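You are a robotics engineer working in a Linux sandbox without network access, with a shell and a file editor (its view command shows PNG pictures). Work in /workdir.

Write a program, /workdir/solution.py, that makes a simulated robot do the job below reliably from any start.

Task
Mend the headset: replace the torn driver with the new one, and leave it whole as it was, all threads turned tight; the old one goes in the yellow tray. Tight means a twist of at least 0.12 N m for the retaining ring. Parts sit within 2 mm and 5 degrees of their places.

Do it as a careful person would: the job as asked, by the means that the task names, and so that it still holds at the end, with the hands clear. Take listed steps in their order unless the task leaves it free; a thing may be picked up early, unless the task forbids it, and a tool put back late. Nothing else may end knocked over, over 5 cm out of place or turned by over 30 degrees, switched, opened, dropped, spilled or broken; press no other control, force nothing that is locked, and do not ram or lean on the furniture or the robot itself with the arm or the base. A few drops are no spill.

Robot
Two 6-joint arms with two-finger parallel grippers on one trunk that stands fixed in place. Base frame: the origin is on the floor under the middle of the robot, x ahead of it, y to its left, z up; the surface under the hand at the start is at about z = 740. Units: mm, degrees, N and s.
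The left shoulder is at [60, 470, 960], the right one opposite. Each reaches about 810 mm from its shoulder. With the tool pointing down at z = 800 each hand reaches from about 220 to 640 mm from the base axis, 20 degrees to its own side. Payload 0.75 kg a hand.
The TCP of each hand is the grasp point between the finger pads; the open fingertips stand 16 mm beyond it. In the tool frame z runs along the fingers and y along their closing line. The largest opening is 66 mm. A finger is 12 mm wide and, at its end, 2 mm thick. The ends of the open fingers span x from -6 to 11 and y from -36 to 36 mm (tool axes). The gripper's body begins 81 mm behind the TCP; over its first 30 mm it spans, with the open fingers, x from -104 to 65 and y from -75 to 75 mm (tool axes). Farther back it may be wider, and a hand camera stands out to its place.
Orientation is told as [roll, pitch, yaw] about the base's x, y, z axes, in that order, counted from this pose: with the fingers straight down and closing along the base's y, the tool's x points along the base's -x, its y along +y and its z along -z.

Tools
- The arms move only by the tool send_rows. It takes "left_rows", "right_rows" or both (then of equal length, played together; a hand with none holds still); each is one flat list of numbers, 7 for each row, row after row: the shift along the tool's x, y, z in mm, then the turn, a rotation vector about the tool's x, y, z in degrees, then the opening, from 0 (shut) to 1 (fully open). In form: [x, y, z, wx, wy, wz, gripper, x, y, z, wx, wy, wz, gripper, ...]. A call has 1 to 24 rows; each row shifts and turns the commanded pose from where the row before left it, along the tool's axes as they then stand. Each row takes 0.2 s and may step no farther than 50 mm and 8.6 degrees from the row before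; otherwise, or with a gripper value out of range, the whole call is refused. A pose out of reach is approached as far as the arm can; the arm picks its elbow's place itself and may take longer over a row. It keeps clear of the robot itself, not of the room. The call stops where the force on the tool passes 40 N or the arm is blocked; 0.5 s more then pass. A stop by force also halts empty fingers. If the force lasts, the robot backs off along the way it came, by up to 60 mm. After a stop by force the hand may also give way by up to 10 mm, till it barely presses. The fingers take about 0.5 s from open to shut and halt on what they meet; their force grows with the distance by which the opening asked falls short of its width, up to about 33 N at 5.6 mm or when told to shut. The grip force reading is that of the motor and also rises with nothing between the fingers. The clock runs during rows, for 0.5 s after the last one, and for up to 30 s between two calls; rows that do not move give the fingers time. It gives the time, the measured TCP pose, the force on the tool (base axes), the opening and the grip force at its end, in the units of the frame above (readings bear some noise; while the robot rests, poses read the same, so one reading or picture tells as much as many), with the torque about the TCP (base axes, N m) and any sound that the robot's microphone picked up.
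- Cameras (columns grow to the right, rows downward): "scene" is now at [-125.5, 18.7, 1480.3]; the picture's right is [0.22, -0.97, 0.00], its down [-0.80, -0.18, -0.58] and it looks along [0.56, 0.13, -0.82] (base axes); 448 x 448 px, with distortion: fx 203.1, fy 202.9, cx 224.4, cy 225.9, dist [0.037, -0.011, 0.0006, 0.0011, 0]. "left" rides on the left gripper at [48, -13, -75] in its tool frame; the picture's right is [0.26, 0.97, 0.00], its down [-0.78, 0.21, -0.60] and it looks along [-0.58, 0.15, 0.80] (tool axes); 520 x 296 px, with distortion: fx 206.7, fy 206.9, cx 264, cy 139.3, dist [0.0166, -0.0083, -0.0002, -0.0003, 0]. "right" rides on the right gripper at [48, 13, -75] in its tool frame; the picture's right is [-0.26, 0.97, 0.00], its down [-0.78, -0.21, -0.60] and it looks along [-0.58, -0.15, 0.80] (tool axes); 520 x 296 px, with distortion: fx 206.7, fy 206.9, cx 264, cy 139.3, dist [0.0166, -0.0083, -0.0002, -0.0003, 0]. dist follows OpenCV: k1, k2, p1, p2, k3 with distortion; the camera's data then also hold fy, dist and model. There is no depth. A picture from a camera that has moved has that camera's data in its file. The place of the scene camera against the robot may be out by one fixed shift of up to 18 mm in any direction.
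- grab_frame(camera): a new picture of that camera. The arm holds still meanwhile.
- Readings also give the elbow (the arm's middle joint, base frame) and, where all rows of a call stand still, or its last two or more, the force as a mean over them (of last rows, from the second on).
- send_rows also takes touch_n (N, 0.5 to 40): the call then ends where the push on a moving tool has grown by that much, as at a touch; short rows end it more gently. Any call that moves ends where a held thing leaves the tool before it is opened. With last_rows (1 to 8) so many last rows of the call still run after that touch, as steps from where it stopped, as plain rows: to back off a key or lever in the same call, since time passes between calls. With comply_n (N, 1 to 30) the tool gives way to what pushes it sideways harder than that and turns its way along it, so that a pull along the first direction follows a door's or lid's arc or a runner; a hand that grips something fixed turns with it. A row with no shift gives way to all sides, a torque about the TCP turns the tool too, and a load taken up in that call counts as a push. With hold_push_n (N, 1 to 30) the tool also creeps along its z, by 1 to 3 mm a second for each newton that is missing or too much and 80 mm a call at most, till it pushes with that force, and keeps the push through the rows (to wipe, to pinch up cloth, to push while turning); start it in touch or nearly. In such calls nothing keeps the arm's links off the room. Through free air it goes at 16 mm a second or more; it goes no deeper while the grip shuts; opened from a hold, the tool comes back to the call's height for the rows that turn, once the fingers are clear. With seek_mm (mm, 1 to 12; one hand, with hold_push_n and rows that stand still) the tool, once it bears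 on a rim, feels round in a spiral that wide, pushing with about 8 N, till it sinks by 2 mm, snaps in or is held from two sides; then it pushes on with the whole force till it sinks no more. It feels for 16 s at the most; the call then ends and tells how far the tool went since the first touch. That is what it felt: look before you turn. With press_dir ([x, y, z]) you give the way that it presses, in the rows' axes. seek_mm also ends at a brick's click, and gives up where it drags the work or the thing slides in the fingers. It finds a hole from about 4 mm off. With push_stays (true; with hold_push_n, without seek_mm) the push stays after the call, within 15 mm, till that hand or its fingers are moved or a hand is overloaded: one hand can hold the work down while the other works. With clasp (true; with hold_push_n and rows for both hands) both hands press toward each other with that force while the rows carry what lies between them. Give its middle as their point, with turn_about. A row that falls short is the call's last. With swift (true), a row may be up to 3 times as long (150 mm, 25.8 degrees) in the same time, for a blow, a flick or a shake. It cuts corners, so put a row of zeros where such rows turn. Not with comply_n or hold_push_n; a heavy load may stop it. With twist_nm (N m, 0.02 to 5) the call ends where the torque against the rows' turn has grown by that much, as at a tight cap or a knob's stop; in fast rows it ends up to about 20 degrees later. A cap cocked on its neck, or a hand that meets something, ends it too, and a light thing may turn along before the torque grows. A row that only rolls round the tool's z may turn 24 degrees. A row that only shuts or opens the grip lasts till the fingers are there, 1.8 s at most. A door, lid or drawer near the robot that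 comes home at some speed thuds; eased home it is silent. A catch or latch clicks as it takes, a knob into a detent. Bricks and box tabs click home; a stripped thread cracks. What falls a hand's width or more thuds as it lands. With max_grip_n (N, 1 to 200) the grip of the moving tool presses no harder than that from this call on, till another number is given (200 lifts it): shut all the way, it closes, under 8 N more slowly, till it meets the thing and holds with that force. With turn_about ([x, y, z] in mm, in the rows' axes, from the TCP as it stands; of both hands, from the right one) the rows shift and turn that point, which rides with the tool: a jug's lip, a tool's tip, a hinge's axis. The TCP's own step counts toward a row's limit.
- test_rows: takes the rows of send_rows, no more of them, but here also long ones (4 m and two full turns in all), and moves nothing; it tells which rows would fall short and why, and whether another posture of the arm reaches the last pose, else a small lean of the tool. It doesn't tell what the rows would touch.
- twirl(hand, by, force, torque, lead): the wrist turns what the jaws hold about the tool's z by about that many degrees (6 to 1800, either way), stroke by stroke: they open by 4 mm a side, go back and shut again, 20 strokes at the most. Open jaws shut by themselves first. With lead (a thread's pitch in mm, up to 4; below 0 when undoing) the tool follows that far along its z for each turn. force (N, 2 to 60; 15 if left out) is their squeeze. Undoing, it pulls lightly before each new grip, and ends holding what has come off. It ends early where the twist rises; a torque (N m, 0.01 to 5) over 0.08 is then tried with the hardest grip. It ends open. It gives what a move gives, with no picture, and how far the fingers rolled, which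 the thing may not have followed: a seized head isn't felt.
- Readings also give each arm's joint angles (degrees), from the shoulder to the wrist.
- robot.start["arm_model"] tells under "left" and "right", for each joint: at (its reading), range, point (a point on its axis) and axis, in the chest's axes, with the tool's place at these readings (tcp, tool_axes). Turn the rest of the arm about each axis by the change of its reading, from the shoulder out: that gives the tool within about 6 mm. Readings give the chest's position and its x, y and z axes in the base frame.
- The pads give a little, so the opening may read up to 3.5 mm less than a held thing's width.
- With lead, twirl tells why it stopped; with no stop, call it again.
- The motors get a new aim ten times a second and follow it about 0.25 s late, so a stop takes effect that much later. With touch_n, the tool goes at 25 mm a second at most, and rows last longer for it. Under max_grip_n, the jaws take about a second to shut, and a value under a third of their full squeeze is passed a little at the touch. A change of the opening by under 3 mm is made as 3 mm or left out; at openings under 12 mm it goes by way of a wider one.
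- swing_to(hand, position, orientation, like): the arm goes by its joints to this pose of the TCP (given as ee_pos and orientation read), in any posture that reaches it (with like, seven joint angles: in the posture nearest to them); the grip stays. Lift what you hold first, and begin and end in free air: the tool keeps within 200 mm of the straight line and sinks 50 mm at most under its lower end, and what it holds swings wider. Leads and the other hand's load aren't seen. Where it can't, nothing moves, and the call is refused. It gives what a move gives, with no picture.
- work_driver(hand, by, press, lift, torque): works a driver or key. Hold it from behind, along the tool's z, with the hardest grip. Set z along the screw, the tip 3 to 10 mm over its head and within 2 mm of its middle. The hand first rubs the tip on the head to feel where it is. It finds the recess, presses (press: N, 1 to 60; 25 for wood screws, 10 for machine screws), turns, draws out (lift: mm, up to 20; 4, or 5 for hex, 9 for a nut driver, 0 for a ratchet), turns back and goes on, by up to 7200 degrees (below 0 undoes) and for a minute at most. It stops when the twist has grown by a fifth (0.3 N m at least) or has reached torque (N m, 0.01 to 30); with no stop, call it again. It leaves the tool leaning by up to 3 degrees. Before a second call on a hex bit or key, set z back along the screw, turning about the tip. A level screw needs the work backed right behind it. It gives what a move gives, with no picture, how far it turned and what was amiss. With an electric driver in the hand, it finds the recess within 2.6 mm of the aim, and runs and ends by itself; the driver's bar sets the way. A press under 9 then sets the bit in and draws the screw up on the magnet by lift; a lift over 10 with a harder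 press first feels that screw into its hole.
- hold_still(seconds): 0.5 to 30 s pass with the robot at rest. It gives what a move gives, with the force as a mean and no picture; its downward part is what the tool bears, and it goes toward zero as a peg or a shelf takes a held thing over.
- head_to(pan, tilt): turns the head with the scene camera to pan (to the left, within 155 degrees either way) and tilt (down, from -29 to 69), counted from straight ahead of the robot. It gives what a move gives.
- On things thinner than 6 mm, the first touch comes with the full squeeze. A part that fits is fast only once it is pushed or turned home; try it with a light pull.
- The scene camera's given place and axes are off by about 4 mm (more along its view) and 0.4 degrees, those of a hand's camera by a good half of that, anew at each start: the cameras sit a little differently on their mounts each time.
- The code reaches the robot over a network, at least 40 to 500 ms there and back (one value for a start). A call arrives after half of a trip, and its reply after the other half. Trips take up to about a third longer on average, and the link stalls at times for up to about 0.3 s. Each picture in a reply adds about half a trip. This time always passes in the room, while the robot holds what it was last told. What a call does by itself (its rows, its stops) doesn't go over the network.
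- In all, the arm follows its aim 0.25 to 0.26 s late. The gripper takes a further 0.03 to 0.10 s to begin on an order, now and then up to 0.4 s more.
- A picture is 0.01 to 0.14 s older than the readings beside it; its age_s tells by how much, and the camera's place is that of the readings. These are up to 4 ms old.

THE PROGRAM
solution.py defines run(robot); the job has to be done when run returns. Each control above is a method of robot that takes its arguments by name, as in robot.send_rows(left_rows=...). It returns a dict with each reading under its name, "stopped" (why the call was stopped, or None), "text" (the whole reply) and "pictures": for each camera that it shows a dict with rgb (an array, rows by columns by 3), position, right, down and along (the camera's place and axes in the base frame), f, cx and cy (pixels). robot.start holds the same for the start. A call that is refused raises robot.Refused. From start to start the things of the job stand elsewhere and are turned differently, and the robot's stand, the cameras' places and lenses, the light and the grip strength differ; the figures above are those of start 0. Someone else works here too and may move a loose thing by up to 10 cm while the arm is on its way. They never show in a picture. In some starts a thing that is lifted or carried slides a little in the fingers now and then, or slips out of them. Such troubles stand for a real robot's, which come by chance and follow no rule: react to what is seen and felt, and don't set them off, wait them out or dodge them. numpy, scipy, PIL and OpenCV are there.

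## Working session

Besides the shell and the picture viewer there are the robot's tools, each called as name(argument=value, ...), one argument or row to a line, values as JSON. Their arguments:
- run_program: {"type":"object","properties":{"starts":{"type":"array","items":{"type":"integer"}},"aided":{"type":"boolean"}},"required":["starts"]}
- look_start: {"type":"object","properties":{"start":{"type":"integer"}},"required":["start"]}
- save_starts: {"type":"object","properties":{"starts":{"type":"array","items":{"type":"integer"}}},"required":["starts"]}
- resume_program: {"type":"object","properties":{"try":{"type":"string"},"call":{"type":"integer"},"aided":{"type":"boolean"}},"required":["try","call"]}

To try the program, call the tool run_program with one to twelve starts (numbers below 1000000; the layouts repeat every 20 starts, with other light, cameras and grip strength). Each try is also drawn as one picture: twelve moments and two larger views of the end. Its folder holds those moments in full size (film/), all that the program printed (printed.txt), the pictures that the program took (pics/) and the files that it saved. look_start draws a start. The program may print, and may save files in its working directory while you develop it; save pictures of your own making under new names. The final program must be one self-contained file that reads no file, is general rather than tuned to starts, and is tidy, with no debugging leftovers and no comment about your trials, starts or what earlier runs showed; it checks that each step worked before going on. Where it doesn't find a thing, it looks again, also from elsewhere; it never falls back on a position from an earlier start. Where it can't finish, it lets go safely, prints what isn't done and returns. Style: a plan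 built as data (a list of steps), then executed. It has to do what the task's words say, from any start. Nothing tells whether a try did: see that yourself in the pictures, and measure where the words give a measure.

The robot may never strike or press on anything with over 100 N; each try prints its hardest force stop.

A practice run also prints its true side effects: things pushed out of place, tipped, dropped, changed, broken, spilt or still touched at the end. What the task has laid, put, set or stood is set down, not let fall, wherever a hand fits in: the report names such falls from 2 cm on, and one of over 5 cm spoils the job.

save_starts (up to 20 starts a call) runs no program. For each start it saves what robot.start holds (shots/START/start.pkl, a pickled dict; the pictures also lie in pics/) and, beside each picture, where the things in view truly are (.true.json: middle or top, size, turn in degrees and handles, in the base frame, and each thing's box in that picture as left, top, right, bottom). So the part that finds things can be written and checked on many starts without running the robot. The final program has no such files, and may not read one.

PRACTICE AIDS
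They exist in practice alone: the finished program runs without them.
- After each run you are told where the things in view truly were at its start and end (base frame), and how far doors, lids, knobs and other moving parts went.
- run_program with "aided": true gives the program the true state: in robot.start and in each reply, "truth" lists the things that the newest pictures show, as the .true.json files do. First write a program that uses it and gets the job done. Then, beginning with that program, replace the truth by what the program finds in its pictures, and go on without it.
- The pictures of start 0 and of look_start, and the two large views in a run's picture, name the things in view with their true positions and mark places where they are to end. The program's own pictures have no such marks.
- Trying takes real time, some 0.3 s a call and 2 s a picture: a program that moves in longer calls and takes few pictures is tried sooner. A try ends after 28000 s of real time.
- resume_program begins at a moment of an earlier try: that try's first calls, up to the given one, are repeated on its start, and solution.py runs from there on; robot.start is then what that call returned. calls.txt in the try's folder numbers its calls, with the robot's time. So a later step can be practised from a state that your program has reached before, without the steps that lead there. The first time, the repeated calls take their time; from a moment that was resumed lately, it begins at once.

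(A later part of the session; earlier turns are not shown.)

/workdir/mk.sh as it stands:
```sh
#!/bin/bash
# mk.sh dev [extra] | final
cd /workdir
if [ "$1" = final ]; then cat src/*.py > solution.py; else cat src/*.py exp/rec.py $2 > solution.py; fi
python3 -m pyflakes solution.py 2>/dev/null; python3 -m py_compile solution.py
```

```bash
cd /workdir && cat src/c_hand.py
```

```text
# ---------------------------------------------------------------- arms

class Chain:
    """The kinematics of one arm."""

    def __init__(self, start, name):
        model = start["arm_model"][name]
        self.joints = [k for k, (low, high) in enumerate(model["range"]) if low < high]
        self.zero, self.points, axes, self.limits = (
            np.array(model[key], float)[self.joints] for key in ("at", "point", "axis", "range"))
        self.axes = unit(axes)
        self.tcp = np.array(model["tcp"], float)
        self.tool = nearest_rotation(np.array(model["tool_axes"]).T)
        self.chest = np.array(start["chest position"], float)
        self.shoulder = self.chest + self.points[1]

    def forward(self, q):
        """The TCP, the tool's axes and their change with each joint."""
        rotation, shift, axes, points = np.eye(3), self.chest, [], []
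        for axis, point, step in zip(self.axes, self.points, turn(self.axes * (q - self.zero)[:, None])):
            axes.append(rotation @ axis)
            points.append(rotation @ point + shift)
            shift = shift + rotation @ (point - step @ point)
            rotation = rotation @ step
        tcp = rotation @ self.tcp + shift
        jacobian = np.vstack([np.radians(np.cross(axes, tcp - points)).T, np.array(axes).T])
        return tcp, rotation @ self.tool, jacobian

    def inverse(self, tcp, axes, q):
        """The joint angles nearest to q for this pose, and how far they fall short of it."""
        q = np.array(q, float)
        for _ in range(40):
            p, r, jacobian = self.forward(q)
            error = np.r_[tcp - p, turn_vector(axes @ r.T)]
            if abs(error).max() < 2e-3:
                break
            step = np.linalg.solve(jacobian.T @ jacobian + 1e-4 * np.eye(6), jacobian.T @ error)
            q = np.clip(q + step * min(1.0, 20 / abs(step).max()), *self.limits.T)
        return q, abs(error).max()


class Hand:
    """One arm with its camera. Poses are true ones: the readings, corrected by calibration."""

    STIFFNESS = vec(1.3, 3.6, 3.4, 0.75, 1.45, 0.17)
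    CALIBRATION_SPREAD = np.r_[1.5, 1, 1, 3, 3, 3, [2] * 3, [0.25] * 3, [3] * 3]

    def __init__(self, robot, name):
        self.robot, self.name = robot, name
        self.chain = Chain(robot.start, name)
        self.side = np.sign(self.chain.shoulder[1])
        self.calibration, self.calibrated = np.zeros(15), False
        self.bias = np.zeros(6)
        self.other, self.part, self.sounds = None, None, ""
        self.read(robot.start)
        self.aim = self.resting_aim()[0], DOWN_POSE
        self.opening = min(1.0, self.gap / FULL_GAP)
        first = View(robot.start["pictures"][name])
        tcp, axes = self.reading
        self.mount = axes.T @ (first.place - tcp), axes.T @ first.axes
        self.gain = first.white_balance()

    # -- state

    def read(self, reply):
        name = self.name
        axes = Rotation.from_euler("xyz", reply[name + "_orientation"], degrees=True).as_matrix()
        self.reading = np.array(reply[name + "_ee_pos"], float), axes @ DOWN_POSE
        angles = np.array(reply[name + "_joint angles"], float)[self.chain.joints]
        self.q = self.chain.inverse(*self.reading, angles)[0]
        self.gap = reply[name + "_finger_gap"]
        self.force = np.array(reply[name + "_wrist_force"], float)
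        self.twist = -np.dot(reply[name + "_torque"], self.reading[1][:, 2])
        self.tcp, self.axes = self.pose(self.q, self.calibration)

    def hear(self, reply):
        """Takes a reply's readings for both arms. After a stop, each aims at where it is."""
        for hand in self, self.other:
            hand.read(reply)
            if reply["stopped"]:
                hand.aim = hand.resting_aim()
        self.sounds += str(reply.get("heard") or "")
        return reply

    def pose(self, q, calibration):
        tcp, axes, _ = self.chain.forward(q + calibration[:6])
        return tcp + calibration[12:], axes

    def camera_in_tool(self, calibration):
        return self.mount[0] + calibration[6:9], turn(calibration[9:12]) @ self.mount[1]

    def camera(self, q, calibration):
        tcp, axes = self.pose(q, calibration)
        place, camera_axes = self.camera_in_tool(calibration)
        return tcp + axes @ place, axes @ camera_axes

    def joints_for(self, tcp, axes, near=None):
        offsets = self.calibration[:6]
        near = self.q if near is None else near
        q, short = self.chain.inverse(tcp - self.calibration[12:], axes, near + offsets)
        return q - offsets, short

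    def leaned(self, tcp, axes, elbow=26):
        """These axes, leaning towards the shoulder as far as it takes to keep the elbow bent."""
        towards = heading(self.chain.shoulder - tcp)
        for least, lean in itertools.product((elbow, 18), range(0, 41, 2)):
            leaning = turn(lean * bearing(towards + 90)) @ axes
            q, short = self.joints_for(tcp, leaning)
            if short < 0.1 and q[2] > least:
                return leaning
        raise OutOfReach(f"the {self.name} arm cannot reach {np.round(tcp)}")

    def held_top(self):
        return self.tcp + self.axes @ self.part.in_tool[0]

    def lag(self):
        return self.chain.inverse(*self.aim, self.q)[0] - self.q

    def softness(self, q):
        """How far each joint trails its aim through the arm's weight, and through friction."""
        lever = self.chain.forward(q)[2][2]
        return (self.bias + vec(0, 0.173 * lever[1] - 0.061 * lever[2], 0.1 * lever[2], 0, 0, 0),
                vec(0.27, 0.3 + 0.056 * abs(lever[1]), 0.45, 0.17, 0.1, 0.35))

    def resting_aim(self):
        """The commanded pose that just keeps the arm where it is."""
        return self.chain.forward(self.q + 0.85 * self.softness(self.q)[0])[:2]

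    # -- seeing

    def look(self):
        """A picture from the hand's camera, taken once the arm has come to rest."""
        for _ in range(4):
            before = self.tcp
            self.hear(self.robot.hold_still(seconds=0.6))
            if np.linalg.norm(self.tcp - before) < 1.2:
                break
        picture = self.robot.grab_frame(camera=self.name)["pictures"][self.name]
        view = View(picture, self.gain)
        view.q, view.gap = self.q, self.gap
        return self.place_view(view)

    def place_view(self, view):
        """Gives a view its calibrated camera and masks the fingers in it."""
        view.place, view.axes = self.camera(view.q, self.calibration)
        tcp, axes = self.pose(view.q, self.calibration)
        view.hidden = np.zeros_like(view.hidden)
        for side in (-1, 1):
            for corners in finger_corners(view.gap, side, 62), finger_root(view.gap, side):
                view.hide(tcp + corners @ axes.T)
        return view

    def calibrate(self, views, fingers, headset):
        """Fits joint offsets, camera mount and base to sightings of the headset and fingers.

        Returns the headset's place and yaw, which are fitted along with them, and the misfit.
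        """
        def whitener(sighting, slack):
            covariance = np.linalg.inv(sighting.information + 1e-4 * np.eye(6)) + np.diag(slack) ** 2
            return np.linalg.cholesky(np.linalg.inv(covariance)).T

        def miss(sighting, seen_from, camera, centre, axes):
            carry = seen_from[1] @ camera[1].T
            return np.r_[seen_from[0] + carry @ (centre - camera[0]) - sighting.centre,
                         turn_vector(carry @ axes @ sighting.axes.T)]

        view_weights = [whitener(s, [0.3] * 3 + [0.12] * 3) for s, _ in views]
        finger_weights = [whitener(s, [0.2] * 3 + [0.1] * 3) for s, _ in fingers]
        spread = np.r_[self.CALIBRATION_SPREAD, 40, 40, 8]

        def residuals(x):
            pose = at_height(headset + x[15:], RING_TOP), turn((headset[2] + x[17]) * UP)
            out = [w @ miss(s, seen_from, self.camera(s.view.q, x[:15]), *pose)
                   for w, (s, seen_from) in zip(view_weights, views)]
            out += [w @ miss(s, seen_from, self.camera_in_tool(x[:15]), np.zeros(3), np.eye(3))
                    for w, (s, seen_from) in zip(finger_weights, fingers)]
            return np.concatenate(out + [x / spread])

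        fit = least_squares(residuals, np.r_[self.calibration, 0, 0, 0], loss="soft_l1", f_scale=2)
        self.calibration = fit.x[:15]
        self.tcp, self.axes = self.pose(self.q, self.calibration)
        return headset + fit.x[15:], abs(fit.fun[:6 * len(views)]).max()

    def sight_fingers(self, view):
        """The open fingers as seen in the tool's axes, with the camera that saw them."""
        view.place, view.axes = seen_from = self.camera_in_tool(self.calibration)
        view.hidden = np.zeros_like(view.hidden)
        sighting = Sighting(view, open_fingers_shape, np.zeros(3)).sweep(7, 0.5)
        sighting.refine([3] * 3 + [0.3] * 3)
        self.place_view(view)
        return sighting, seen_from

    # -- moving

    def send(self, rows, **options):
        """Plays rows. A stop is trouble unless it was asked for, and so is a lost part."""
        for first in range(0, len(rows), 24):
            batch = np.array(rows[first:first + 24], float)
            tcp, axes = self.aim
            for row in batch:
                tcp, axes = tcp + axes @ row[:3], axes @ turn(row[3:6])
            reply = self.robot.send_rows(**{self.name + "_rows": batch.ravel().tolist()}, **options)
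            self.aim, self.opening = (tcp, axes), batch[-1, 6]
            stopped = self.hear(reply)["stopped"] or ""
            if self.part and ("left the tool" in stopped or not self.part.fills(self.gap)):
                self.lose_part()
            if stopped and ("force" in stopped or not {"twist_nm", "touch_n"} & set(options)):
                raise Trouble(stopped)
            if stopped:
                break
        return reply

    def lose_part(self):
        part = self.part
        part.top, self.part = at_height(self.held_top(), TABLE + part.height), None
        raise Trouble(f"the {part.name} slipped out of the fingers")

    def aim_at(self, postures, stride=48, opening=None, pause=0, **options):
        """Takes the commanded pose through those of these joint angles, then waits some rows."""
        opening = self.opening if opening is None else opening
        rows, (place, turned) = [], self.aim
        for q in postures:
            tcp, axes, _ = self.chain.forward(q)
            shift, rotation = tcp - place, turn_vector(turned.T @ axes)
            count = steps(shift, stride, rotation, 8.4)
            rows += [np.r_[(turned @ turn(rotation * k / count)).T @ shift / count,
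                           rotation / count, opening] for k in range(count)]
            place, turned = tcp, axes
        return self.send(rows + [np.r_[np.zeros(6), opening]] * pause, **options)

    def move(self, tcp, axes=None, stride=35, **options):
        """Goes straight to a pose, leading each joint by its sag and its friction."""
        axes = self.axes if axes is None else axes
        shift, rotation = tcp - self.tcp, turn_vector(self.axes.T @ axes)
        count = steps(shift, stride, rotation, 7)
        q, postures = self.q, []
        drag = self.lag() - self.softness(q)[0]
        for share in np.arange(1, count + 1) / count:
            ahead, short = self.joints_for(self.tcp + share * shift, self.axes @ turn(share * rotation), q)
            sag, friction = self.softness(ahead)
            moving = abs(ahead - q) > 0.05
            drag = np.where(moving, friction * np.sign(ahead - q), np.clip(drag, -friction, friction))
            q = np.where(moving, ahead, q)
            postures.append(q + sag + drag)
        if short > 1:
            raise OutOfReach(f"the {self.name} arm cannot reach {np.round(tcp)}")
        return self.aim_at(postures, **options)

    def travel(self, tcp, axes, opening=None):
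        """Goes up to a clear height and on to a pose in free air.

        A wide miss there means that the commanded pose has been lost track of.
        """
        goal = self.leaned(tcp, axes, 30)
        if self.tcp[2] < CLEAR_HEIGHT - 4:
            above = at_height(self.tcp, CLEAR_HEIGHT)
            self.move(above, self.leaned(above, self.axes), 12)
        self.move(tcp, goal, opening=opening)
        if np.linalg.norm(self.tcp - tcp) > 8:
            lead = self.q + self.lag() - self.joints_for(tcp, goal)[0]
            self.aim = self.chain.forward(self.q + lead)[:2]
            self.move(tcp, goal)

    def settle(self, tcp, axes, within=0.5, height=1.2, tries=10):
        """Creeps up to a pose, waking as few joints as will do. Returns the miss sideways.

        The fewer tries are left, the wider the miss that it is content with.
        """
        weight = within / vec(within, within, height, 0.5, 0.5, 1.5)
        for slack in 1 + 1.2 * np.linspace(0, 1, tries) ** 2:
            error = np.r_[tcp - self.tcp, turn_vector(axes @ self.axes.T)]
            misses = vec(np.hypot(*error[:2]), error[2], np.hypot(*error[3:5]), error[5])
            if (abs(misses) < slack * vec(within, height, max(0.6, within), 2)).all():
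                break
            if self.force @ unit(error[:3] + 1e-9) < -16:
                break
            way = self.joints_for(tcp, axes)[0] - self.q
            if np.linalg.norm(error[:3]) < 8:
                way = self.fewest_joints(error * weight, weight)
            before, lag, sign = self.q, self.lag(), np.sign(way)
            sag, friction = self.softness(self.q)
            onward = lag + np.where(abs(way) < 0.6, 0.85 * way, way - 0.1 * sign)
            lead = np.where((lag - sag) * sign > 0.9 * friction, onward, way + sag + friction * sign)
            self.aim_at([self.q + np.where(sign == 0, lag, lead)], 20, pause=3)
            surplus = np.clip(self.lag() - sag - friction * sign, -0.5, 0.5)
            moved = (self.q - before) * sign > 0.07
            self.bias = np.clip(self.bias + 0.25 * surplus * moved, -0.6, 0.6)
        return apart(tcp, self.tcp)

    def fewest_joints(self, error, weight):
        jacobian = self.chain.forward(self.q + self.calibration[:6])[2] * weight[:, None]
        unrest = vec(0.1, 0.15, 0.2, 0.04, 0.06, 0.01)
        options = []
        for used in map(np.array, itertools.product((True, False), repeat=6)):
            if used.any():
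                way = np.zeros(6)
                way[used] = np.linalg.lstsq(jacobian[:, used], error, rcond=None)[0]
                cost = ((jacobian @ way - error) ** 2).sum() + unrest[used].sum() + 0.1 * way @ way
                options.append((cost, way))
        return min(options, key=lambda option: option[0])[1]

    def dip(self, depth):
        """Lowers the hand by the shoulder alone, so that it does not waver on its way."""
        way = -depth / self.chain.forward(self.q)[2][2, 1]
        (sag, friction), lead = self.softness(self.q), self.lag()
        lead[1] = way + sag[1] + friction[1] * np.sign(way)
        self.aim_at([self.q + lead], 2, pause=2)

    def push(self, tcp, axes, newtons, stride=3):
        """Bends the soft joints so that the fingertips, held at this pose, press downwards."""
        q, force = self.joints_for(tcp, axes)[0], -newtons * UP
        jacobian = self.chain.forward(q)[2]
        moment = np.cross(axes @ vec(TIP_X, 0, TIP), force)
        torque = (np.degrees(jacobian[:3]).T @ force + jacobian[3:].T @ moment) / 1000
        bend = torque / self.STIFFNESS
        sag, friction = self.softness(q)
        drag = friction * np.clip((q + bend - self.q) / 0.3, -1, 1)
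        self.aim_at([q + bend + sag + 0.9 * drag], stride, pause=2)

    def roll(self, degrees, rise=0.0, step=10, **options):
        """Turns about the fingers, anticlockwise as seen from above."""
        count = max(1, int(np.ceil(abs(degrees) / step)))
        return self.send([vec(0, 0, -rise / count, 0, 0, -degrees / count, self.opening)] * count, **options)

    def set_gap(self, gap, squeeze=200):
        self.send([np.r_[np.zeros(6), np.clip(gap / FULL_GAP, 0, 1)]], max_grip_n=squeeze)
```

```bash
cd /workdir && sed -n 1,360p src/d_job.py
```

```text
# ---------------------------------------------------------------- the parts

class Part:
    """A round part: its looks and size, how the fingers take it, and where it is."""

    def __init__(self, name, shapes, pattern, radius, height, seat, depth, width,
                 squash=0.0, squeeze=200, aside=0.0, ahead=TIP_X):
        self.name, self.shapes, self.pattern = name, shapes, pattern
        self.radius, self.height, self.seat = radius, height, seat
        self.depth, self.width, self.squash, self.squeeze = depth, width, squash, squeeze
        self.aside, self.ahead = aside, ahead
        self.in_cup = True
        self.top, self.normal = None, UP
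        self.spot = None
        self.in_tool = None

    def fills(self, gap):
        return self.width - self.squash - 4 < gap < self.width + 4

    def hull(self, top):
        return np.array([top + self.radius * bearing(angle) - down * UP
                         for angle in range(0, 360, 15) for down in (0, min(self.height, 13))])

    def sight(self, view, top, axes=np.eye(3), reach=0, spread=3):
        """The part as seen near this pose, or None."""
        fits = []
        for shape in self.shapes:
            start = Sighting(view, shape, top, axes).sweep(reach).centre
            fits += [Sighting(view, shape, start, axes).refine([spread] * 3 + [3, 3, 0.1], windows)
                     for windows in ((4, 3, 2, 2), (8, 5, 3, 2, 2))]
        return max((fit for fit in fits if fit.sure(28) and abs(fit.centre[2] - top[2]) < 12),
                   key=lambda fit: fit.matched * fit.share ** 2, default=None)


def upright(normal):
    """The least turn that brings this direction to point up."""
    axis = np.cross(normal, UP)
    return turn(np.degrees(axis * np.arctan2(np.linalg.norm(axis), normal[2])
                           / max(np.linalg.norm(axis), 1e-9)))


def way_round(start, goal, obstacle, clearance):
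    """Waypoints from start to goal that keep clear of a round obstacle."""
    line = start + np.linspace(0, 1, 40)[:, None] * (goal - start)
    close = [heading(point - obstacle) for point in line if apart(point, obstacle) < clearance - 3]
    if not close:
        return [goal]
    arc = (close[-1] - close[0] + 180) % 360 - 180
    angles = close[0] + np.linspace(0, arc, 2 + int(abs(arc) / 30))
    return [obstacle + clearance * bearing(angle) for angle in angles] + [goal]


# ---------------------------------------------------------------- the job

class Mender:
    """The worker hand takes the torn cup apart while the helper holds the headset down.

    The worker keeps track of its cup and the helper of the good one, each by its own camera.
    """

    HOLD_FORCE = 18.0
    TIGHT = 0.36
    STROKE = 110
    LEAST_THREAD = 160

    def __init__(self, robot):
        self.robot = robot
        self.worker, self.helper = Hand(robot, "left"), Hand(robot, "right")
        self.worker.other, self.helper.other = self.helper, self.worker
        self.pad = Part("ear pad", [pad_shape, pad_on_cup_shape],
                        (("grey", 32, 46, 0.7), ("wood", 0, 20, 0.15), ("wood", 56, 64, 0.15)),
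                        49, 26, PAD_TOP, depth=9.3, width=18.9, squash=8, squeeze=7, aside=39)
        self.ring = Part("retaining ring", [ring_shape],
                         (("red", 19, 25, 1), ("grey", 33, 45, -0.3)),
                         26, 13.5, RING_TOP, depth=8, width=51, ahead=0)
        self.torn = Part("torn driver", [torn_driver_shape, torn_driver_on_cup_shape],
                         (("grey", 0, 19, 1), ("grey", 30, 40, -0.7)),
                         20, 16, DRIVER_TOP, depth=7, width=38.5)
        self.new = Part("new driver", [new_driver_shape],
                        (("gold", 0, 13, 1), ("red", 19, 25, -1), ("gold", 26, 34, -1)),
                        20, 16, DRIVER_TOP, depth=7, width=38.5)
        self.new.in_cup = False
        self.cup, self.good_cup, self.way, self.tray = None, None, None, None
        self.holding, self.troubles = None, 0

    # -- where things are

    @property
    def yaw(self):
        return heading(self.way) % 180 - 90

    def middle(self, hand):
        """The point between the cups, as this hand has last seen it."""
        half = CUP_SPACING / 2 * self.way
        return self.cup - half if hand is self.worker else self.good_cup + half

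    def other_cup(self, hand):
        return self.middle(hand) - CUP_SPACING / 2 * self.way

    def set_headset(self, hand, middle, way):
        self.way = unit(flat(way))
        self.good_cup = flat(middle) - CUP_SPACING / 2 * self.way
        if hand is self.worker:
            self.cup = flat(middle) + CUP_SPACING / 2 * self.way

    def rest(self, hand):
        place = vec(280, 350 * hand.side, 930)
        if np.linalg.norm(hand.tcp - place) > 15:
            hand.travel(place, tool_axes(), opening=1)

    def scene_views(self):
        """Views from the head, with the free hands out of the way."""
        for hand in self.worker, self.helper:
            if not hand.part and not (self.holding and hand is self.helper):
                self.rest(hand)
        for pan, tilt in (0, 50), (25, 55), (-25, 55):
            self.worker.hear(self.robot.head_to(pan=pan, tilt=tilt))
            yield scene_view(self.robot.grab_frame(camera="scene"))

    def overview(self, hand, x, y, lean=0):
        if self.holding:
            y = hand.side * max(hand.side * y, hand.side * self.cup[1] + 20)
        hand.travel(vec(np.clip(x, 240, 430), y, 955), tool_axes(0, lean), opening=1)
        return hand.look()

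    def overviews(self, hand, place):
        """Wide views of the table around a place: first the hand's own, then the head's."""
        stands = [(110, 0, 0), (110, 0, 20), (20, 0, 0), (110, 130, 10)]
        first = self.troubles % len(stands)
        for back, aside, lean in stands[first:] + stands[:first]:
            try:
                view = self.overview(hand, place[0] - back, place[1] + aside * hand.side, lean)
            except OutOfReach:
                continue
            yield view
        yield from self.scene_views()

    def survey(self):
        """Finds the headset and both trays from the head, and gives each hand its role."""
        for view in itertools.chain([scene_view(self.robot.start)], self.scene_views()):
            low = Map(view, TABLE + 15)
            cups, spares, tray = Map(view, RING_TOP).cups(), low.tray("blue"), low.tray("gold")
            if cups and spares and tray:
                break
        else:
            raise Trouble("the headset and the two trays are not all in sight")
        if (cups[1] - cups[0])[1] * self.worker.side < 0:
            self.worker, self.helper = self.helper, self.worker
        self.set_headset(self.worker, (cups[0] + cups[1]) / 2, cups[1] - cups[0])
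        self.new.top, self.tray = at_height(spares[0], TABLE + 22), tray[0]
        self.rest(self.helper)

    def find_headset(self, hand):
        self.let_go()
        for view in self.overviews(hand, self.middle(hand)) if hand.calibrated else self.scene_views():
            cups = Map(view, RING_TOP).cups(None if self.pad.in_cup else self.way)
            if cups:
                return self.set_headset(hand, (cups[0] + cups[1]) / 2, cups[1] - cups[0])
        raise Trouble("the headset is not in sight")

    def calibrate(self, hand):
        """Looks at the headset from four sides and fits the arm's errors to what it sees."""
        near = 1 if hand is self.worker else -1
        headset, views, fingers = vec(*self.middle(hand)[:2], self.yaw), [], []
        hand.calibration = np.zeros(15)
        for back, across, z, yaw in (45, 35, 900, 0), (0, 62, 838, 0), (0, 62, 838, -65), (0, 62, 838, 70):
            over = at_height(headset, z) + near * across * self.way - vec(back, 0, 0)
            hand.travel(over, tool_axes(yaw * hand.side), opening=1)
            view = hand.look()
            finger_sighting = hand.sight_fingers(view)
            if finger_sighting[0].sure(30):
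                fingers.append(finger_sighting)
            sighting = Sighting(view, headset_shape, at_height(headset, RING_TOP), turn(headset[2] * UP))
            sighting.sweep(12 if views else 56, 2).refine([10] * 3 + [4] * 3, (10, 6, 4, 3, 2, 2))
            misfit = np.inf
            if sighting.sure(70):
                views.append((sighting, (view.place, view.axes)))
                headset, misfit = hand.calibrate(views, fingers, headset)
            if misfit > 10:
                self.find_headset(hand)
                raise Trouble("the headset is not where it was")
            self.set_headset(hand, headset, turn((headset[2] - self.yaw) * UP) @ self.way)
        hand.calibrated = True
        if hand is self.worker:
            self.rest(hand)

    def sight_cup(self, view, reach):
        """Measures the worker's cup in a view. Returns the middle of its face, or None."""
        if not self.pad.in_cup:
            sighting = Sighting(view, cup_face_shape, at_height(self.cup, CUP_FACE), turn(self.yaw * UP))
            if sighting.sweep(reach, 1).refine([3, 3, 1.5, 0.4, 0.4, 4], (4, 3, 2, 2)).sure(35, 0.55):
                self.way = turn((heading(sighting.axes[:, 0]) - self.yaw) * UP) @ self.way
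                self.cup = flat(sighting.centre)
                return sighting.centre
        if self.ring.in_cup:
            shape = closed_cup_shape if self.pad.in_cup else ring_in_pad_shape
            sighting = Sighting(view, shape, at_height(self.cup, RING_TOP))
            if sighting.sweep(reach, 1).refine([4, 4, 2, 0.5, 0.5, 0.1], (6, 4, 3, 2, 2)).sure(30, 0.55):
                self.cup = flat(sighting.centre)
                return sighting.centre - (RING_TOP - CUP_FACE) * UP
        return None

    def look_at_cup(self, yaw):
        """The worker's empty hand measures its cup from above. Returns the view and the face."""
        self.worker.travel(at_height(self.cup, CLEAR_HEIGHT), tool_axes(yaw), opening=1)
        view = self.worker.look()
        face = self.sight_cup(view, 12 if self.holding else 24)
        if face is None:
            self.find_headset(self.worker)
            raise Trouble("the cup is not where it was")
        return view, face

    def seated(self, part, yaw):
        """How far a part in the cup is seen to be from its seat, sideways and in height."""
        view, face = self.look_at_cup(yaw)
        seat = face + (part.seat - CUP_FACE) * UP
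        sighting = part.sight(view, seat, reach=6)
        if sighting is None:
            return np.inf, np.inf
        part.top, part.normal = sighting.centre, sighting.axes[:, 2]
        return apart(part.top, seat), part.top[2] - seat[2]

    def find(self, hand, part, yaw):
        """Measures a loose part from close above, searching for it if it is not there."""
        def measure(top, reach):
            hand.travel(at_height(top, CLEAR_HEIGHT), tool_axes(yaw), opening=1)
            view = hand.look()
            for z in top[2], TABLE + part.height, CUP_FACE + part.height:
                sighting = part.sight(view, at_height(top, z), reach=reach, spread=5)
                if sighting and apart(sighting.centre, self.other_cup(hand)) > 30:
                    return sighting

        def guesses():
            last, avoid = part.top, [(self.other_cup(hand), 55)]
            yield last
            for view in self.overviews(hand, last):
                table, tried = Map(view, TABLE + part.height), []
                while len(tried) < 2 and (guess := table.best(part.pattern, last, avoid + tried)) is not None:
                    tried.append((guess, 35))
                    yield guess

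        for guess in guesses():
            with contextlib.suppress(OutOfReach):
                sighting = measure(guess, 54)
                if sighting and apart(sighting.centre, guess) > 8:
                    sighting = measure(sighting.centre, 8)
                if sighting:
                    part.top, part.normal = sighting.centre, sighting.axes[:, 2]
                    return sighting.view
        raise Trouble(f"the {part.name} is not in sight")

    def free_spot(self, part, for_helper=False):
        """A bare piece of table near the cup, with room for the part and the fingers."""
        worker, bare, spot = self.worker, False, None
        beside = worker.side * self.cup[1]
        stands = [(270, beside + 170), (270, beside + 300)]
        for x, y in [(250, 40), (250, -40), (300, beside)] if for_helper else stands:
            table = Map(self.overview(worker, x, y * worker.side), TABLE)
            bare = bare | table.bare()
            room = ndimage.distance_transform_edt(bare) * table.CELL
            for cup in self.cup, self.other_cup(worker):
                room = np.minimum(room, table.distance(cup) - 52)
            points = table.points[::2, ::2].reshape(-1, 3)
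            reach = [np.linalg.norm((points - hand.chain.shoulder)[:, :2], axis=1)
                     for hand in (worker, self.helper)[:1 + for_helper]]
            spare = table.at(room, points) - part.radius - (8 if for_helper else 20)
            if for_helper:
                for side in -1, 1:
                    spare = np.minimum(spare, table.at(room, points + side * vec(0, 32, 0)) - 20)
                cost = np.maximum(np.max(reach, 0), 540) - 4 * np.minimum(spare, 10)
            else:
                spare[(points - self.cup) @ self.way < 20] = -1
                cost = (table.at(table.distance(self.cup), points) - 8 * np.minimum(spare, 20)
                        + 2 * np.maximum(340 - reach[0], 0))
            usable = (spare > 0) & (reach[0] > 240) & (np.max(reach, 0) < 630) & (points[:, 0] < 475)
            if usable.any():
                spot = points[usable][cost[usable].argmin()]
                if not for_helper or cost[usable].min() < 520:
                    break
        if spot is None:
            raise Trouble(f"there is no room to put down the {part.name}")
        return spot

    # -- holding the headset

    def hold(self):
        """The helper presses the good cup's pad down with its shut fingertips."""
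        helper = self.helper
        if self.holding and self.press_down():
            return
        self.let_go()

        def leaning(swing):
            return tool_axes(self.yaw + swing, 43, heading(-self.way) + swing)

        def on_pad(ring_top, axes):
            return ring_top + 39 * self.way + (PAD_TOP - RING_TOP) * UP - axes @ vec(TIP_X, 0, TIP)

        def awkwardness(swing):
            tcp = on_pad(at_height(self.good_cup, RING_TOP), leaning(swing))
            q, short = helper.joints_for(tcp, leaning(swing))
            return 100 * short + max(0, 40 - q[4]) + max(0, 42 - q[2]) + 0.3 * abs(swing + 15 * helper.side)

        axes = leaning(min(range(-30, 31, 5), key=awkwardness))
        helper.travel(at_height(self.good_cup - 8 * self.way, CLEAR_HEIGHT + 12), axes, opening=1)
        sighting = Sighting(helper.look(), closed_cup_shape, at_height(self.good_cup, RING_TOP))
        if not sighting.sweep(30).refine([5, 5, 3, 1, 1, 0.1], (6, 4, 3, 2, 2)).sure():
            self.find_headset(helper)
            raise Trouble("the good cup is not where it was")
        self.good_cup = flat(sighting.centre)
        tcp = on_pad(sighting.centre, axes)
        helper.move(tcp + 22 * UP, axes, opening=0)
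        helper.move(tcp + 9 * UP, axes, 8)
        helper.settle(tcp + 4 * UP, axes, 1, 2)
        self.holding = tcp + UP, axes
        helper.push(*self.holding, 3)
        if not self.press_down():
            self.let_go()
            raise Trouble("the helper missed the pad")

    def press_down(self):
        """Brings the helper's push to its full force. Returns whether it rests on the pad."""
        tcp, axes = self.holding
        self.helper.push(tcp, axes, self.HOLD_FORCE)
        miss = self.helper.tcp - tcp
        return -6 < miss[2] < 4 and np.hypot(*miss[:2]) < 7 and self.helper.force[2] > 10

    def let_go(self):
        if self.holding:
            tcp, axes = self.holding
            self.holding = None
            self.helper.move(tcp + 12 * UP, axes, 4)
            self.helper.move(tcp + 40 * UP - 30 * self.way, axes)
            self.rest(self.helper)

    # -- taking and putting

    def grip_pose(self, part, top, axes):
        return top - part.depth * UP + part.aside * self.way - axes @ vec(part.ahead, 0, TIP)

    def close_on(self, hand, part, tcp, axes):
        """Creeps up to the gripping pose and shuts the fingers; anew if the arm sinks meanwhile."""
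        wide = hand.gap
        for _ in range(3):
            if hand.settle(tcp, axes, 0.8, 1, 8) > 3 or abs(hand.tcp[2] - tcp[2]) > 3:
                break
            hand.set_gap(0, 200 if part.in_cup else part.squeeze)
            if not part.fills(hand.gap):
                raise Trouble(f"the fingers missed the {part.name}")
            if hand.tcp[2] > tcp[2] - 2.5:
                return
            hand.set_gap(wide)
        raise Trouble(f"the fingers do not get round the {part.name}")

    def grip(self, hand, part, yaw):
        """Closes the fingers on a part whose top has just been measured."""
        lie = upright(part.normal).T if part.normal[2] < np.cos(np.radians(8)) else np.eye(3)
        axes = lie @ tool_axes(yaw)
        axes = hand.leaned(self.grip_pose(part, part.top, axes) + 18 * UP, axes)
        tcp = self.grip_pose(part, part.top, axes)
```

```bash
cd /workdir && sed -n 361,720p src/d_job.py; cat exp/rec.py
```

```text
        hand.move(tcp + 22 * UP, axes, opening=min(1, (part.width + 15) / FULL_GAP))
        hand.settle(tcp + 14 * UP, axes, 1.2, 2.5, 6)
        if not part.in_cup:
            sighting = part.sight(hand.look(), part.top, lie, 6)
            if sighting is None or apart(sighting.centre, part.top) > 4:
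                raise Trouble(f"the {part.name} is not where it was")
        hand.move(tcp + 2 * UP, axes, 5)
        self.close_on(hand, part, tcp, axes)
        centre = hand.axes.T @ (part.top - hand.tcp)
        centre[1] = part.aside * np.sign(centre[1])
        hand.part, part.in_tool = part, (centre, hand.axes.T @ lie)

    def take(self, part, yaw):
        """The worker grips a part, in the cup or wherever it lies."""
        if part.in_cup:
            part.top, part.normal = self.look_at_cup(yaw)[1] + (part.seat - CUP_FACE) * UP, UP
        else:
            self.find(self.worker, part, yaw)
        self.grip(self.worker, part, yaw)

    def sight_held(self, hand, view):
        """Measures how the part sits in the fingers. Returns whether it was made out."""
        part = hand.part
        for reach in 0, 9:
            sighting = part.sight(view, hand.held_top(), hand.axes @ part.in_tool[1], reach)
            if sighting:
                part.in_tool = hand.axes.T @ (sighting.centre - hand.tcp), hand.axes.T @ sighting.axes
                return True
        return False

    def pose_for(self, hand, top, yaw):
        """The tool's pose that has the held part level with its top at this point."""
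        centre, axes = hand.part.in_tool
        level = upright(tool_axes(yaw) @ axes[:, 2]) @ tool_axes(yaw)
        level = hand.leaned(top - level @ centre, level)
        return top - level @ centre, level

    def carry(self, hand, place, yaw):
        """Lifts the held part just clear of the cup and the trays and takes it to a place."""
        part = hand.part
        part.in_cup = False
        z = part.seat + 22
        rise = z - hand.held_top()[2]
        if rise > 2:
            hand.move(hand.tcp + min(rise, 12) * UP, stride=3)
            hand.move(hand.tcp + max(rise - 12, 0) * UP, stride=6)
        for point in way_round(hand.held_top(), place, self.other_cup(hand), part.radius + 65):
            hand.move(*self.pose_for(hand, at_height(point, z), yaw), stride=20)

    def release(self, hand):
        part = hand.part
        part.top, part.normal, hand.part = hand.held_top(), UP, None
        hand.set_gap(part.width + 14)
        hand.move(hand.tcp + 20 * UP, stride=6)

    def set_down(self, hand, spot, yaw):
        """Lowers the held part until it stands on the spot, and lets it go."""
        part = hand.part
        top = spot + part.height * UP
        hand.move(*self.pose_for(hand, top + 10 * UP, yaw), stride=8)
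        self.sight_held(hand, hand.look())
        tcp, axes = self.pose_for(hand, top, yaw)
        hand.settle(tcp + 5 * UP, axes, 2, 2.5, 3)
        hand.push(tcp, axes, 4, 2)
        if hand.tcp[2] > tcp[2] + 6:
            raise Trouble(f"something is in the way of the {part.name}")
        self.release(hand)

    def park(self, hand):
        """Puts the held part on its spot on the table."""
        yaw = heading(-hand.axes[:, 0])
        self.carry(hand, hand.part.spot, yaw)
        self.set_down(hand, hand.part.spot, yaw)

    def fetch(self, part, yaw, cup_yaw):
        """Brings a loose part to the cup."""
        self.look_at_cup(cup_yaw)
        self.take(part, yaw)
        self.carry(self.worker, self.cup, cup_yaw)

    def line_up(self, yaw, gaps, within=0.6):
        """Brings the held part over the cup's middle by sight, nearer at each look."""
        worker, part = self.worker, self.worker.part
        face = at_height(self.cup, CUP_FACE)
        for gap in gaps + gaps[-1:] * 2:
            tcp, axes = self.pose_for(worker, face + (part.seat - CUP_FACE + gap) * UP, yaw)
            worker.settle(tcp, axes, within if gap == gaps[-1] else 1.2, 1.1)
            view = worker.look()
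            if not self.sight_held(worker, view) and part is not self.pad:
                raise Trouble(f"the {part.name} cannot be made out in the fingers")
            if part is not self.pad:
                view.hide(part.hull(worker.held_top()), 2)
                face = self.sight_cup(view, 4)
                if face is None:
                    raise Trouble("the cup is not where it was")
            if gap == gaps[-1] and apart(worker.held_top(), face) < 1.5 * within:
                break
        return face

    def lower_into_cup(self, yaw, gaps, rest, play, dip=0):
        """Lowers the held part until it rests that far over its seat, within that much play.

        A close fit is first dipped past the rim. What lands on the rim is lined up again.
        """
        worker, part = self.worker, self.worker.part
        for _ in range(6):
            top = self.line_up(yaw, gaps) + (part.seat - CUP_FACE + rest) * UP
            tcp, axes = self.pose_for(worker, top, yaw)
            if dip:
                worker.dip(dip)
            worker.move(tcp + 2 * UP, axes, 2.5)
            for _ in range(5):
                worker.push(tcp, axes, 3, 1.5)
                miss = worker.held_top() - top
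                if miss[2] < 1.8 and np.hypot(*miss[:2]) < play:
                    return
                if miss[2] > 3 or np.hypot(*miss[:2]) > 5:
                    break
                tcp = tcp - 0.7 * flat(miss)
            worker.move(at_height(worker.tcp, tcp[2] + gaps[-1] - rest), stride=3)
            gaps = gaps[-1:]
        raise Trouble(f"the {part.name} does not go in")

    # -- the retaining ring

    def grip_ring_anew(self, yaw, lift):
        worker = self.worker
        worker.part = None
        worker.set_gap(FULL_GAP)
        worker.roll(yaw - heading(-worker.axes[:, 0]), step=20)
        top = at_height(self.cup, RING_TOP + lift)
        axes = worker.leaned(top + 26 * UP, tool_axes(yaw))
        self.close_on(worker, self.ring, self.grip_pose(self.ring, top, axes), axes)
        worker.part = self.ring

    def loosen_ring(self):
        """Undoes the ring by two strokes and tries it with a light pull. Keeps hold of it."""
        ring, worker = self.ring, self.worker
        yaw = 45 * worker.side - self.STROKE / 2
        self.take(ring, yaw)
        if not ring.in_cup:
            return
        for stroke in range(2):
            if stroke:
                self.grip_ring_anew(yaw, 1)
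            heights = vec(worker.tcp[2], self.helper.tcp[2])
            if worker.roll(self.STROKE, 0.8, twist_nm=0.5)["stopped"]:
                raise Trouble("the retaining ring binds")
        ring.in_tool = vec(0, 0, TIP - ring.depth), worker.axes.T
        worker.move(worker.tcp + 7 * UP, stride=2)
        rise = vec(worker.tcp[2], self.helper.tcp[2]) - heights
        if rise[0] < 4 or rise[1] > 1:
            raise Trouble("the retaining ring does not come off")
        ring.in_cup = False

    def tighten_ring(self, yaw):
        """Turns the ring, in ever smaller steps, until the twist has grown to tight.

        The twist of the first steps is that of the wrist's own friction and does not count.
        """
        worker, twists, extra = self.worker, [], 0.0
        for stroke in range(8):
            self.hold()
            self.grip_ring_anew(yaw, 0.5 if stroke else 1.5)
            if not stroke:
                worker.push(worker.tcp, worker.axes, 3)
            turned = 0
            while turned < self.STROKE - 1.5:
                step = min(self.STROKE - turned, np.clip(18 - 75 * extra, 2, 18))
                turned += step
                stopped = worker.roll(-step, -0.008 * step, twist_nm=0.8)["stopped"]
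                twists.append(worker.twist)
                extra = worker.twist - np.clip(np.median(twists[:5]), 0.1, 0.2)
                if stopped or extra > self.TIGHT:
                    self.release(worker)
                    if stroke * self.STROKE + turned < self.LEAST_THREAD:
                        raise Trouble("the retaining ring binds before it is down")
                    return
        raise Trouble("the retaining ring does not get tight")

    # -- the steps

    def pull_off_pad(self):
        pad, worker = self.pad, self.worker
        pad.spot = self.free_spot(pad)
        self.hold()
        self.take(pad, self.yaw)
        helper_height = self.helper.tcp[2]
        worker.move(worker.tcp + 11 * UP, stride=2)
        if self.helper.tcp[2] > helper_height + 2:
            raise Trouble("the ear pad does not come off")
        self.park(worker)

    def unscrew_ring(self):
        self.ring.spot = self.free_spot(self.ring)
        self.hold()
        self.loosen_ring()
        self.park(self.worker)

    def take_out_torn_driver(self):
        self.let_go()
        self.torn.spot = self.free_spot(self.torn, for_helper=True)
        self.take(self.torn, 0)
        self.park(self.worker)
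        self.rest(self.worker)

    def bin_torn_driver(self):
        helper, torn = self.helper, self.torn
        for view in self.overviews(helper, self.tray):
            tray = Map(view, TABLE + 22).tray("gold")
            if tray:
                break
        else:
            raise Trouble("the yellow tray is not in sight")
        self.tray = tray[0]
        yaw = helper.side * ((helper.side * (tray[1] - 90) + 70) % 180 - 70)
        self.find(helper, torn, 0)
        self.grip(helper, torn, 0)
        torn.spot = torn.top - torn.height * UP
        self.carry(helper, self.tray, yaw)
        view = helper.look()
        view.hide(torn.hull(helper.held_top()))
        if Map(view, TRAY_FLOOR).share_around("gold", self.tray, 42) < 0.85:
            raise Trouble("the yellow tray is not where it was")
        self.set_down(helper, self.tray, yaw)
        view = self.find(helper, torn, yaw)
        if Map(view, TABLE + 10).share_around("gold", torn.top, 30) < 0.7:
            raise Trouble("the torn driver is not in the yellow tray")

    def seat_new_driver(self):
        new = self.new
        if not self.holding:
            self.rest(self.helper)
        new.spot = self.free_spot(new)
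        self.hold()
        self.fetch(new, 80 * self.worker.side, 0)
        self.lower_into_cup(0, (12, 8.5), 0, 2.5, dip=4.5)
        self.release(self.worker)
        aside, up = self.seated(new, 0)
        if aside > 1.8 or up > 2.5:
            raise Trouble("the new driver does not sit in its place")

    def screw_on_ring(self):
        ring = self.ring
        yaw = 45 * self.worker.side + self.STROKE / 2
        self.hold()
        if ring.in_cup:
            self.loosen_ring()
            self.carry(self.worker, self.cup, yaw)
        else:
            self.fetch(ring, yaw, yaw)
        self.lower_into_cup(yaw, (15, 12), 2.5, 2.5, dip=5)
        ring.in_cup = True
        self.tighten_ring(yaw)
        aside, up = self.seated(ring, 0)
        if aside > 1.8 or up > 1.1:
            raise Trouble("the retaining ring does not sit in its place")

    def press_on_pad(self):
        pad, worker = self.pad, self.worker
        self.hold()
        worker.sounds = ""
        self.fetch(pad, self.yaw, self.yaw)
        self.lower_into_cup(self.yaw, (17,), 1.5, 0.9)
        self.release(worker)
        if self.seated(pad, self.yaw)[0] > 2.2:
            raise Trouble("the ear pad lies beside its place")
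        axes = tool_axes(self.yaw)
        axes = worker.leaned(at_height(self.cup, PAD_TOP + 20), axes)
        tcp = at_height(self.cup, PAD_TOP) - axes @ vec(TIP_X, 0, TIP)
        worker.move(tcp + 12 * UP, axes, 8)
        worker.settle(tcp + 6 * UP, axes, 1, 2)
        for newtons in 4, 10, 15, 19, 22, 25:
            worker.push(tcp, axes, newtons)
            if "snap" in worker.sounds or worker.force[2] > 32:
                break
        worker.move(tcp + 15 * UP, axes, 4)
        aside, up = self.seated(pad, self.yaw)
        if "snap" not in worker.sounds or aside > 2 or up > 2:
            raise Trouble("the ear pad has not snapped on")
        pad.in_cup = True

    def clear_hands(self):
        self.let_go()
        for hand in self.worker, self.helper:
            self.rest(hand)

    def recover(self):
        """Frees the hands after trouble. What they carry is set down first."""
        self.troubles += 1
        for hand in self.worker, self.helper:
            if hand is self.helper and self.holding:
                continue
            with contextlib.suppress(Trouble, self.robot.Refused):
                if hand.part and not hand.part.in_cup:
                    self.park(hand)
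            with contextlib.suppress(Trouble, self.robot.Refused):
                if hand.part and not hand.part.in_cup:
                    drop = hand.held_top()[2] - TABLE - hand.part.height
                    hand.move(hand.tcp - drop * UP, stride=3, touch_n=8)
            with contextlib.suppress(Trouble, self.robot.Refused):
                if hand.part:
                    self.release(hand)
                elif hand.tcp[2] < CLEAR_HEIGHT - 15:
                    hand.set_gap(max(hand.gap + 14, 30))
                    hand.move(hand.tcp + 20 * UP, stride=6)


def attempt(job, name, step, tries=5):
    for _ in range(tries):
        try:
            step()
            job.troubles = 0
            print("done:", name)
            return True
        except (Trouble, job.robot.Refused) as trouble:
            print(f"trouble ({name}): {trouble}")
            job.recover()
    return False


def run(robot):
    job = Mender(robot)
    # Each step: what it is, what does it, and whether the later steps depend on it.
    plan = [
        ("find the headset and the trays", job.survey, True),
        ("calibrate the working arm", lambda: job.calibrate(job.worker), True),
        ("calibrate the helping arm", lambda: job.calibrate(job.helper), True),
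        ("pull off the ear pad", job.pull_off_pad, True),
        ("unscrew the retaining ring", job.unscrew_ring, True),
        ("take out the torn driver", job.take_out_torn_driver, True),
        ("put the torn driver in the yellow tray", job.bin_torn_driver, False),
        ("seat the new driver", job.seat_new_driver, True),
        ("screw the retaining ring tight", job.screw_on_ring, True),
        ("press the ear pad on", job.press_on_pad, True),
    ]
    undone = []
    for number, (name, step, needed) in enumerate(plan):
        if not attempt(job, name, step):
            undone += [entry[0] for entry in plan[number:]] if needed else [name]
            if needed:
                break
    if not attempt(job, "take the hands away", job.clear_hands):
        undone.append("take the hands away")
    print("not done: " + "; ".join(undone) if undone else "the headset is mended")

# ---- development harness
import pickle, time, traceback, sys
np.set_printoptions(precision=2,suppress=True,linewidth=220)
LOG=[]; NOTES=[]; TRACE=open('trace.txt','w'); STATE={}
def trace(*a): print(len(LOG),*a,file=TRACE); TRACE.flush()
_print=print
def print(*a,**k):
    if 'file' not in k: _print(len(LOG),*a,file=TRACE); _print(len(LOG),*a)
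    else: _print(*a,**k)
def extra(o): return [l[:300] for l in o['text'].split('\n') if not l.startswith(('t:','left_','right_','chest','head pan','left joints','right joints','stops so far'))]
class Rec:
    def __init__(s,r): s._r=r; s.start=r.start; s.Refused=r.Refused; s.last=r.start; s.truth=r.start.get('truth'); STATE['r']=s
    def __getattr__(s,n):
        f=getattr(s._r,n)
        def call(**k):
            o=f(**k); LOG.append((n,k,o))
            if 'truth' in o and o.get('pictures'): s.truth=o['truth']
            if 'left_ee_pos' in o:
                s.last=o
                if extra(o): trace('   reply',n,extra(o))
            return o
        return call
def tilt_of(axes): return float(np.degrees(np.arccos(min(1.0, abs(axes[2, 2])))))
def note(tag,**k): NOTES.append((tag,len(LOG),k))
def state(H): return '%s p %s tilt %.1f lag %s F %s Tz %s gap %s'%(H.name[0],H.tcp.round(1),tilt_of(H.axes),H.lag(),H.force,STATE['r'].last[H.name+'_torque'][2],H.gap)
def wrap(cls,name,after):
    f=getattr(cls,name)
    def g(s,*a,**k):
        n=len(LOG); o=f(s,*a,**k); after(s,o,n,*a,**k); return o
    setattr(cls,name,g)
def short_truth():
    T=STATE['r'].truth or []
    c=[t for t in T if t['name']=='good driver']
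    return ' '.join('%s%s/%d/%d'%(t['name'].split()[0][:4],[int(x) for x in t['centre']],t['yaw'],t['tilt']) for t in T if 'centre' in t and t['name'] in ('retaining ring','ear pad','new driver','torn driver') and not (c and apart(c[0]['centre'],t['centre'])<3)).replace(', ',',')
def on_look(H,v,n):
    note('snap look',hand=H.name,q=H.q,gap=H.gap,cal=H.calibration.copy()); v.index=len(LOG); trace('look',H.name[0],H.tcp.round(1),short_truth())
wrap(Hand,'look',on_look)
def on_refine(s,o,n,*a,**k):
    note('sight',index=getattr(s.view,'index',0),shape=s.shape.__name__,centre=s.centre,axes=s.axes,hidden=np.packbits(s.view.hidden>0))
    trace('     sight',s.shape.__name__[:-6],s.matched,round(s.share,2),s.centre,turn_vector(upright(s.axes[:,2]).T)[:2].round(1))
def on_refine2(s,o,n,*a,**k):
    if not STATE.get('quiet'): on_refine(s,o,n)
wrap(Sighting,'refine',on_refine2)
_sight=Part.sight
def sight(p,*a,**k):
    STATE['quiet']=1; o=_sight(p,*a,**k); STATE['quiet']=0
    if o: on_refine(o,o,0)
    else: trace('     sight',p.name,None)
    return o
Part.sight=sight
wrap(Hand,'settle',lambda H,o,n,tcp,*a,**k:trace('  settle',len(LOG)-n,'calls, err',H.tcp-tcp))
wrap(Hand,'move',lambda H,o,n,tcp,*a,**k:trace('  move',H.name[0],'to',tcp.round(0),'err',(H.tcp-tcp).round(1)))
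wrap(Hand,'push',lambda H,o,n,tcp,ax,F,*a,**k:trace('  push',F,'err',H.tcp-tcp,state(H)))
wrap(Hand,'set_gap',lambda H,o,n,g,*a,**k:trace('  gap',round(g),state(H)) if g==0 else None)
wrap(Hand,'calibrate',lambda H,o,n,*a:trace('  cal',H.calibration,o))
wrap(Hand,'roll',lambda H,o,n,d,*a,**k:trace('  roll',round(d),'yaw %.1f'%heading(-H.axes[:,0]),state(H)) if H.opening==0 else None)
wrap(Mender,'seated',lambda s,o,n,p,*a,**k:trace('  seated',p.name,o))
wrap(Mender,'free_spot',lambda s,o,n,*a,**k:trace('  spot',o,'cup',s.cup))
_run=run
def run(robot):
    try: _run(Rec(robot))
    except Exception: traceback.print_exc(file=sys.stdout)
    pickle.dump((robot.start,LOG,NOTES),open('log.pkl','wb'))
wrap(Hand,'dip',lambda H,o,n,d:trace('  dip',state(H)))
```

```bash
cd /workdir && for r in runs/018_* runs/023_*; do f=$(ls $r/trace.txt $r/*/trace.txt 2>/dev/null | head -1); echo -n "$r: "; grep -h "push 4 err" $f | sed -E 's/.*err \[ *([-0-9.]+) +([-0-9.]+) +([-0-9.]+) *\].* F \[ *([-0-9.]+) +([-0-9.]+) +([-0-9.]+) *\].*/\3(\6)/' | tr '\n' ' '; echo; done; cat res.py; cat tr.sh
```

```text
runs/018_start21: -0.19(6.5) -0.25(2.9) 1.77(8.6) -0.61(9.2) 1.21(7.2) 
runs/018_start22: 1.11(11.3) 1.29(14.2) 0.98(10.5) -0.03(10.1) 1.52(11.4) 
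runs/018_start23: -0.6(6.4) -1.34(6.3) 1.12(8.5) 1.05(8.8) 1.17(10.1) 
runs/018_start24: 0.53(9.8) 0.44(12.9) 1.13(8.5) 0.64(10.9) 1.16(10.7) 
runs/018_start25: -0.79(6.7) -0.92(5.8) 1.39(9.4) 0.26(9.2) 1.13(10.7) 
runs/018_start26: -0.99(6.7) -1.05(8.8) 0.97(9.7) 0.56(10.1) 1.11(10.7) 
runs/018_start29: 0.22(8.1) 0.36(10.) 1.37(9.9) 1.(12.) 1.13(12.2) 
runs/018_start34: -0.52(6.2) -1.69(6.9) 1.48(11.3) -0.32(11.7) 1.18(11.6) 
runs/018_start40: -0.45(8.2) -0.77(7.8) 4.37(12.) 0.35(10.1) 1.34(13.3) 
runs/018_start41: -1.31(8.2) -1.59(4.6) 0.96(11.4) -0.19(9.3) 0.77(9.6) 
runs/018_start47: -0.44(6.5) 0.21(4.9) 0.98(10.2) 1.46(7.9) 0.67(9.) 0.24(10.2) 1.4(9.7) 
runs/018_start49: 0.34(9.) 0.55(9.) 1.02(8.8) 0.84(12.1) 1.8(10.2) 
runs/023_start21: -1.06(6.1) -0.32(2.7) 1.26(8.9) -0.36(8.5) 1.04(10.2) 
runs/023_start41: 
runs/023_start42: 1.08(9.3) 1.05(9.4) 1.02(9.1) 0.08(7.6) 1.68(11.9) 
runs/023_start44: -0.23(7.4) 0.78(8.7) 1.14(11.) 1.13(9.7) 1.24(9.7) 
runs/023_start46: -0.18(5.8) -1.3(6.3) 1.25(9.) 0.75(9.9) 0.93(11.3) 
runs/023_start47: -1.26(5.) -0.24(5.9) 0.9(11.4) 1.8(10.1) 1.21(7.8) 
runs/023_start48: -0.7(9.6) -0.8(7.4) 1.16(9.5) 0.08(9.8) 1.1(11.3) 
runs/023_start50: 1.97(20.) 2.44(12.5) -0.03(9.4) 1.95(12.8) 1.57(11.2) 
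runs/023_start51: 1.7(18.1) 1.63(12.3) -0.83(8.3) 0.45(9.2) 1.16(12.) 
runs/023_start52: -0.6(4.1) -0.96(7.5) -4.9(6.6) 1.21(11.6) 
runs/023_start61: -1.32(6.8) -1.29(7.) 1.77(11.7) -0.36(7.8) 1.28(10.7) 
runs/023_start81: 
import sys,glob,pickle,numpy as np
for d in sorted(glob.glob(f'runs/{sys.argv[1]}*')):
    print(d.split('/')[1],[l.strip()[:110] for l in open(d+'/printed.txt') if ('done:' not in l or 'not done' in l) and not l.startswith('truly')])
#!/bin/bash
# tr.sh RUN from to
awk -v a=$2 -v b=$3 '$1>=a && $1<=b' /workdir/runs/$1/trace.txt | sed -e 's/  */ /g' -e 's/\[ /[/g' | cut -c1-${4:-190}
```

```bash
cd /workdir && ./mk.sh dev
```

```text
(no output)
```

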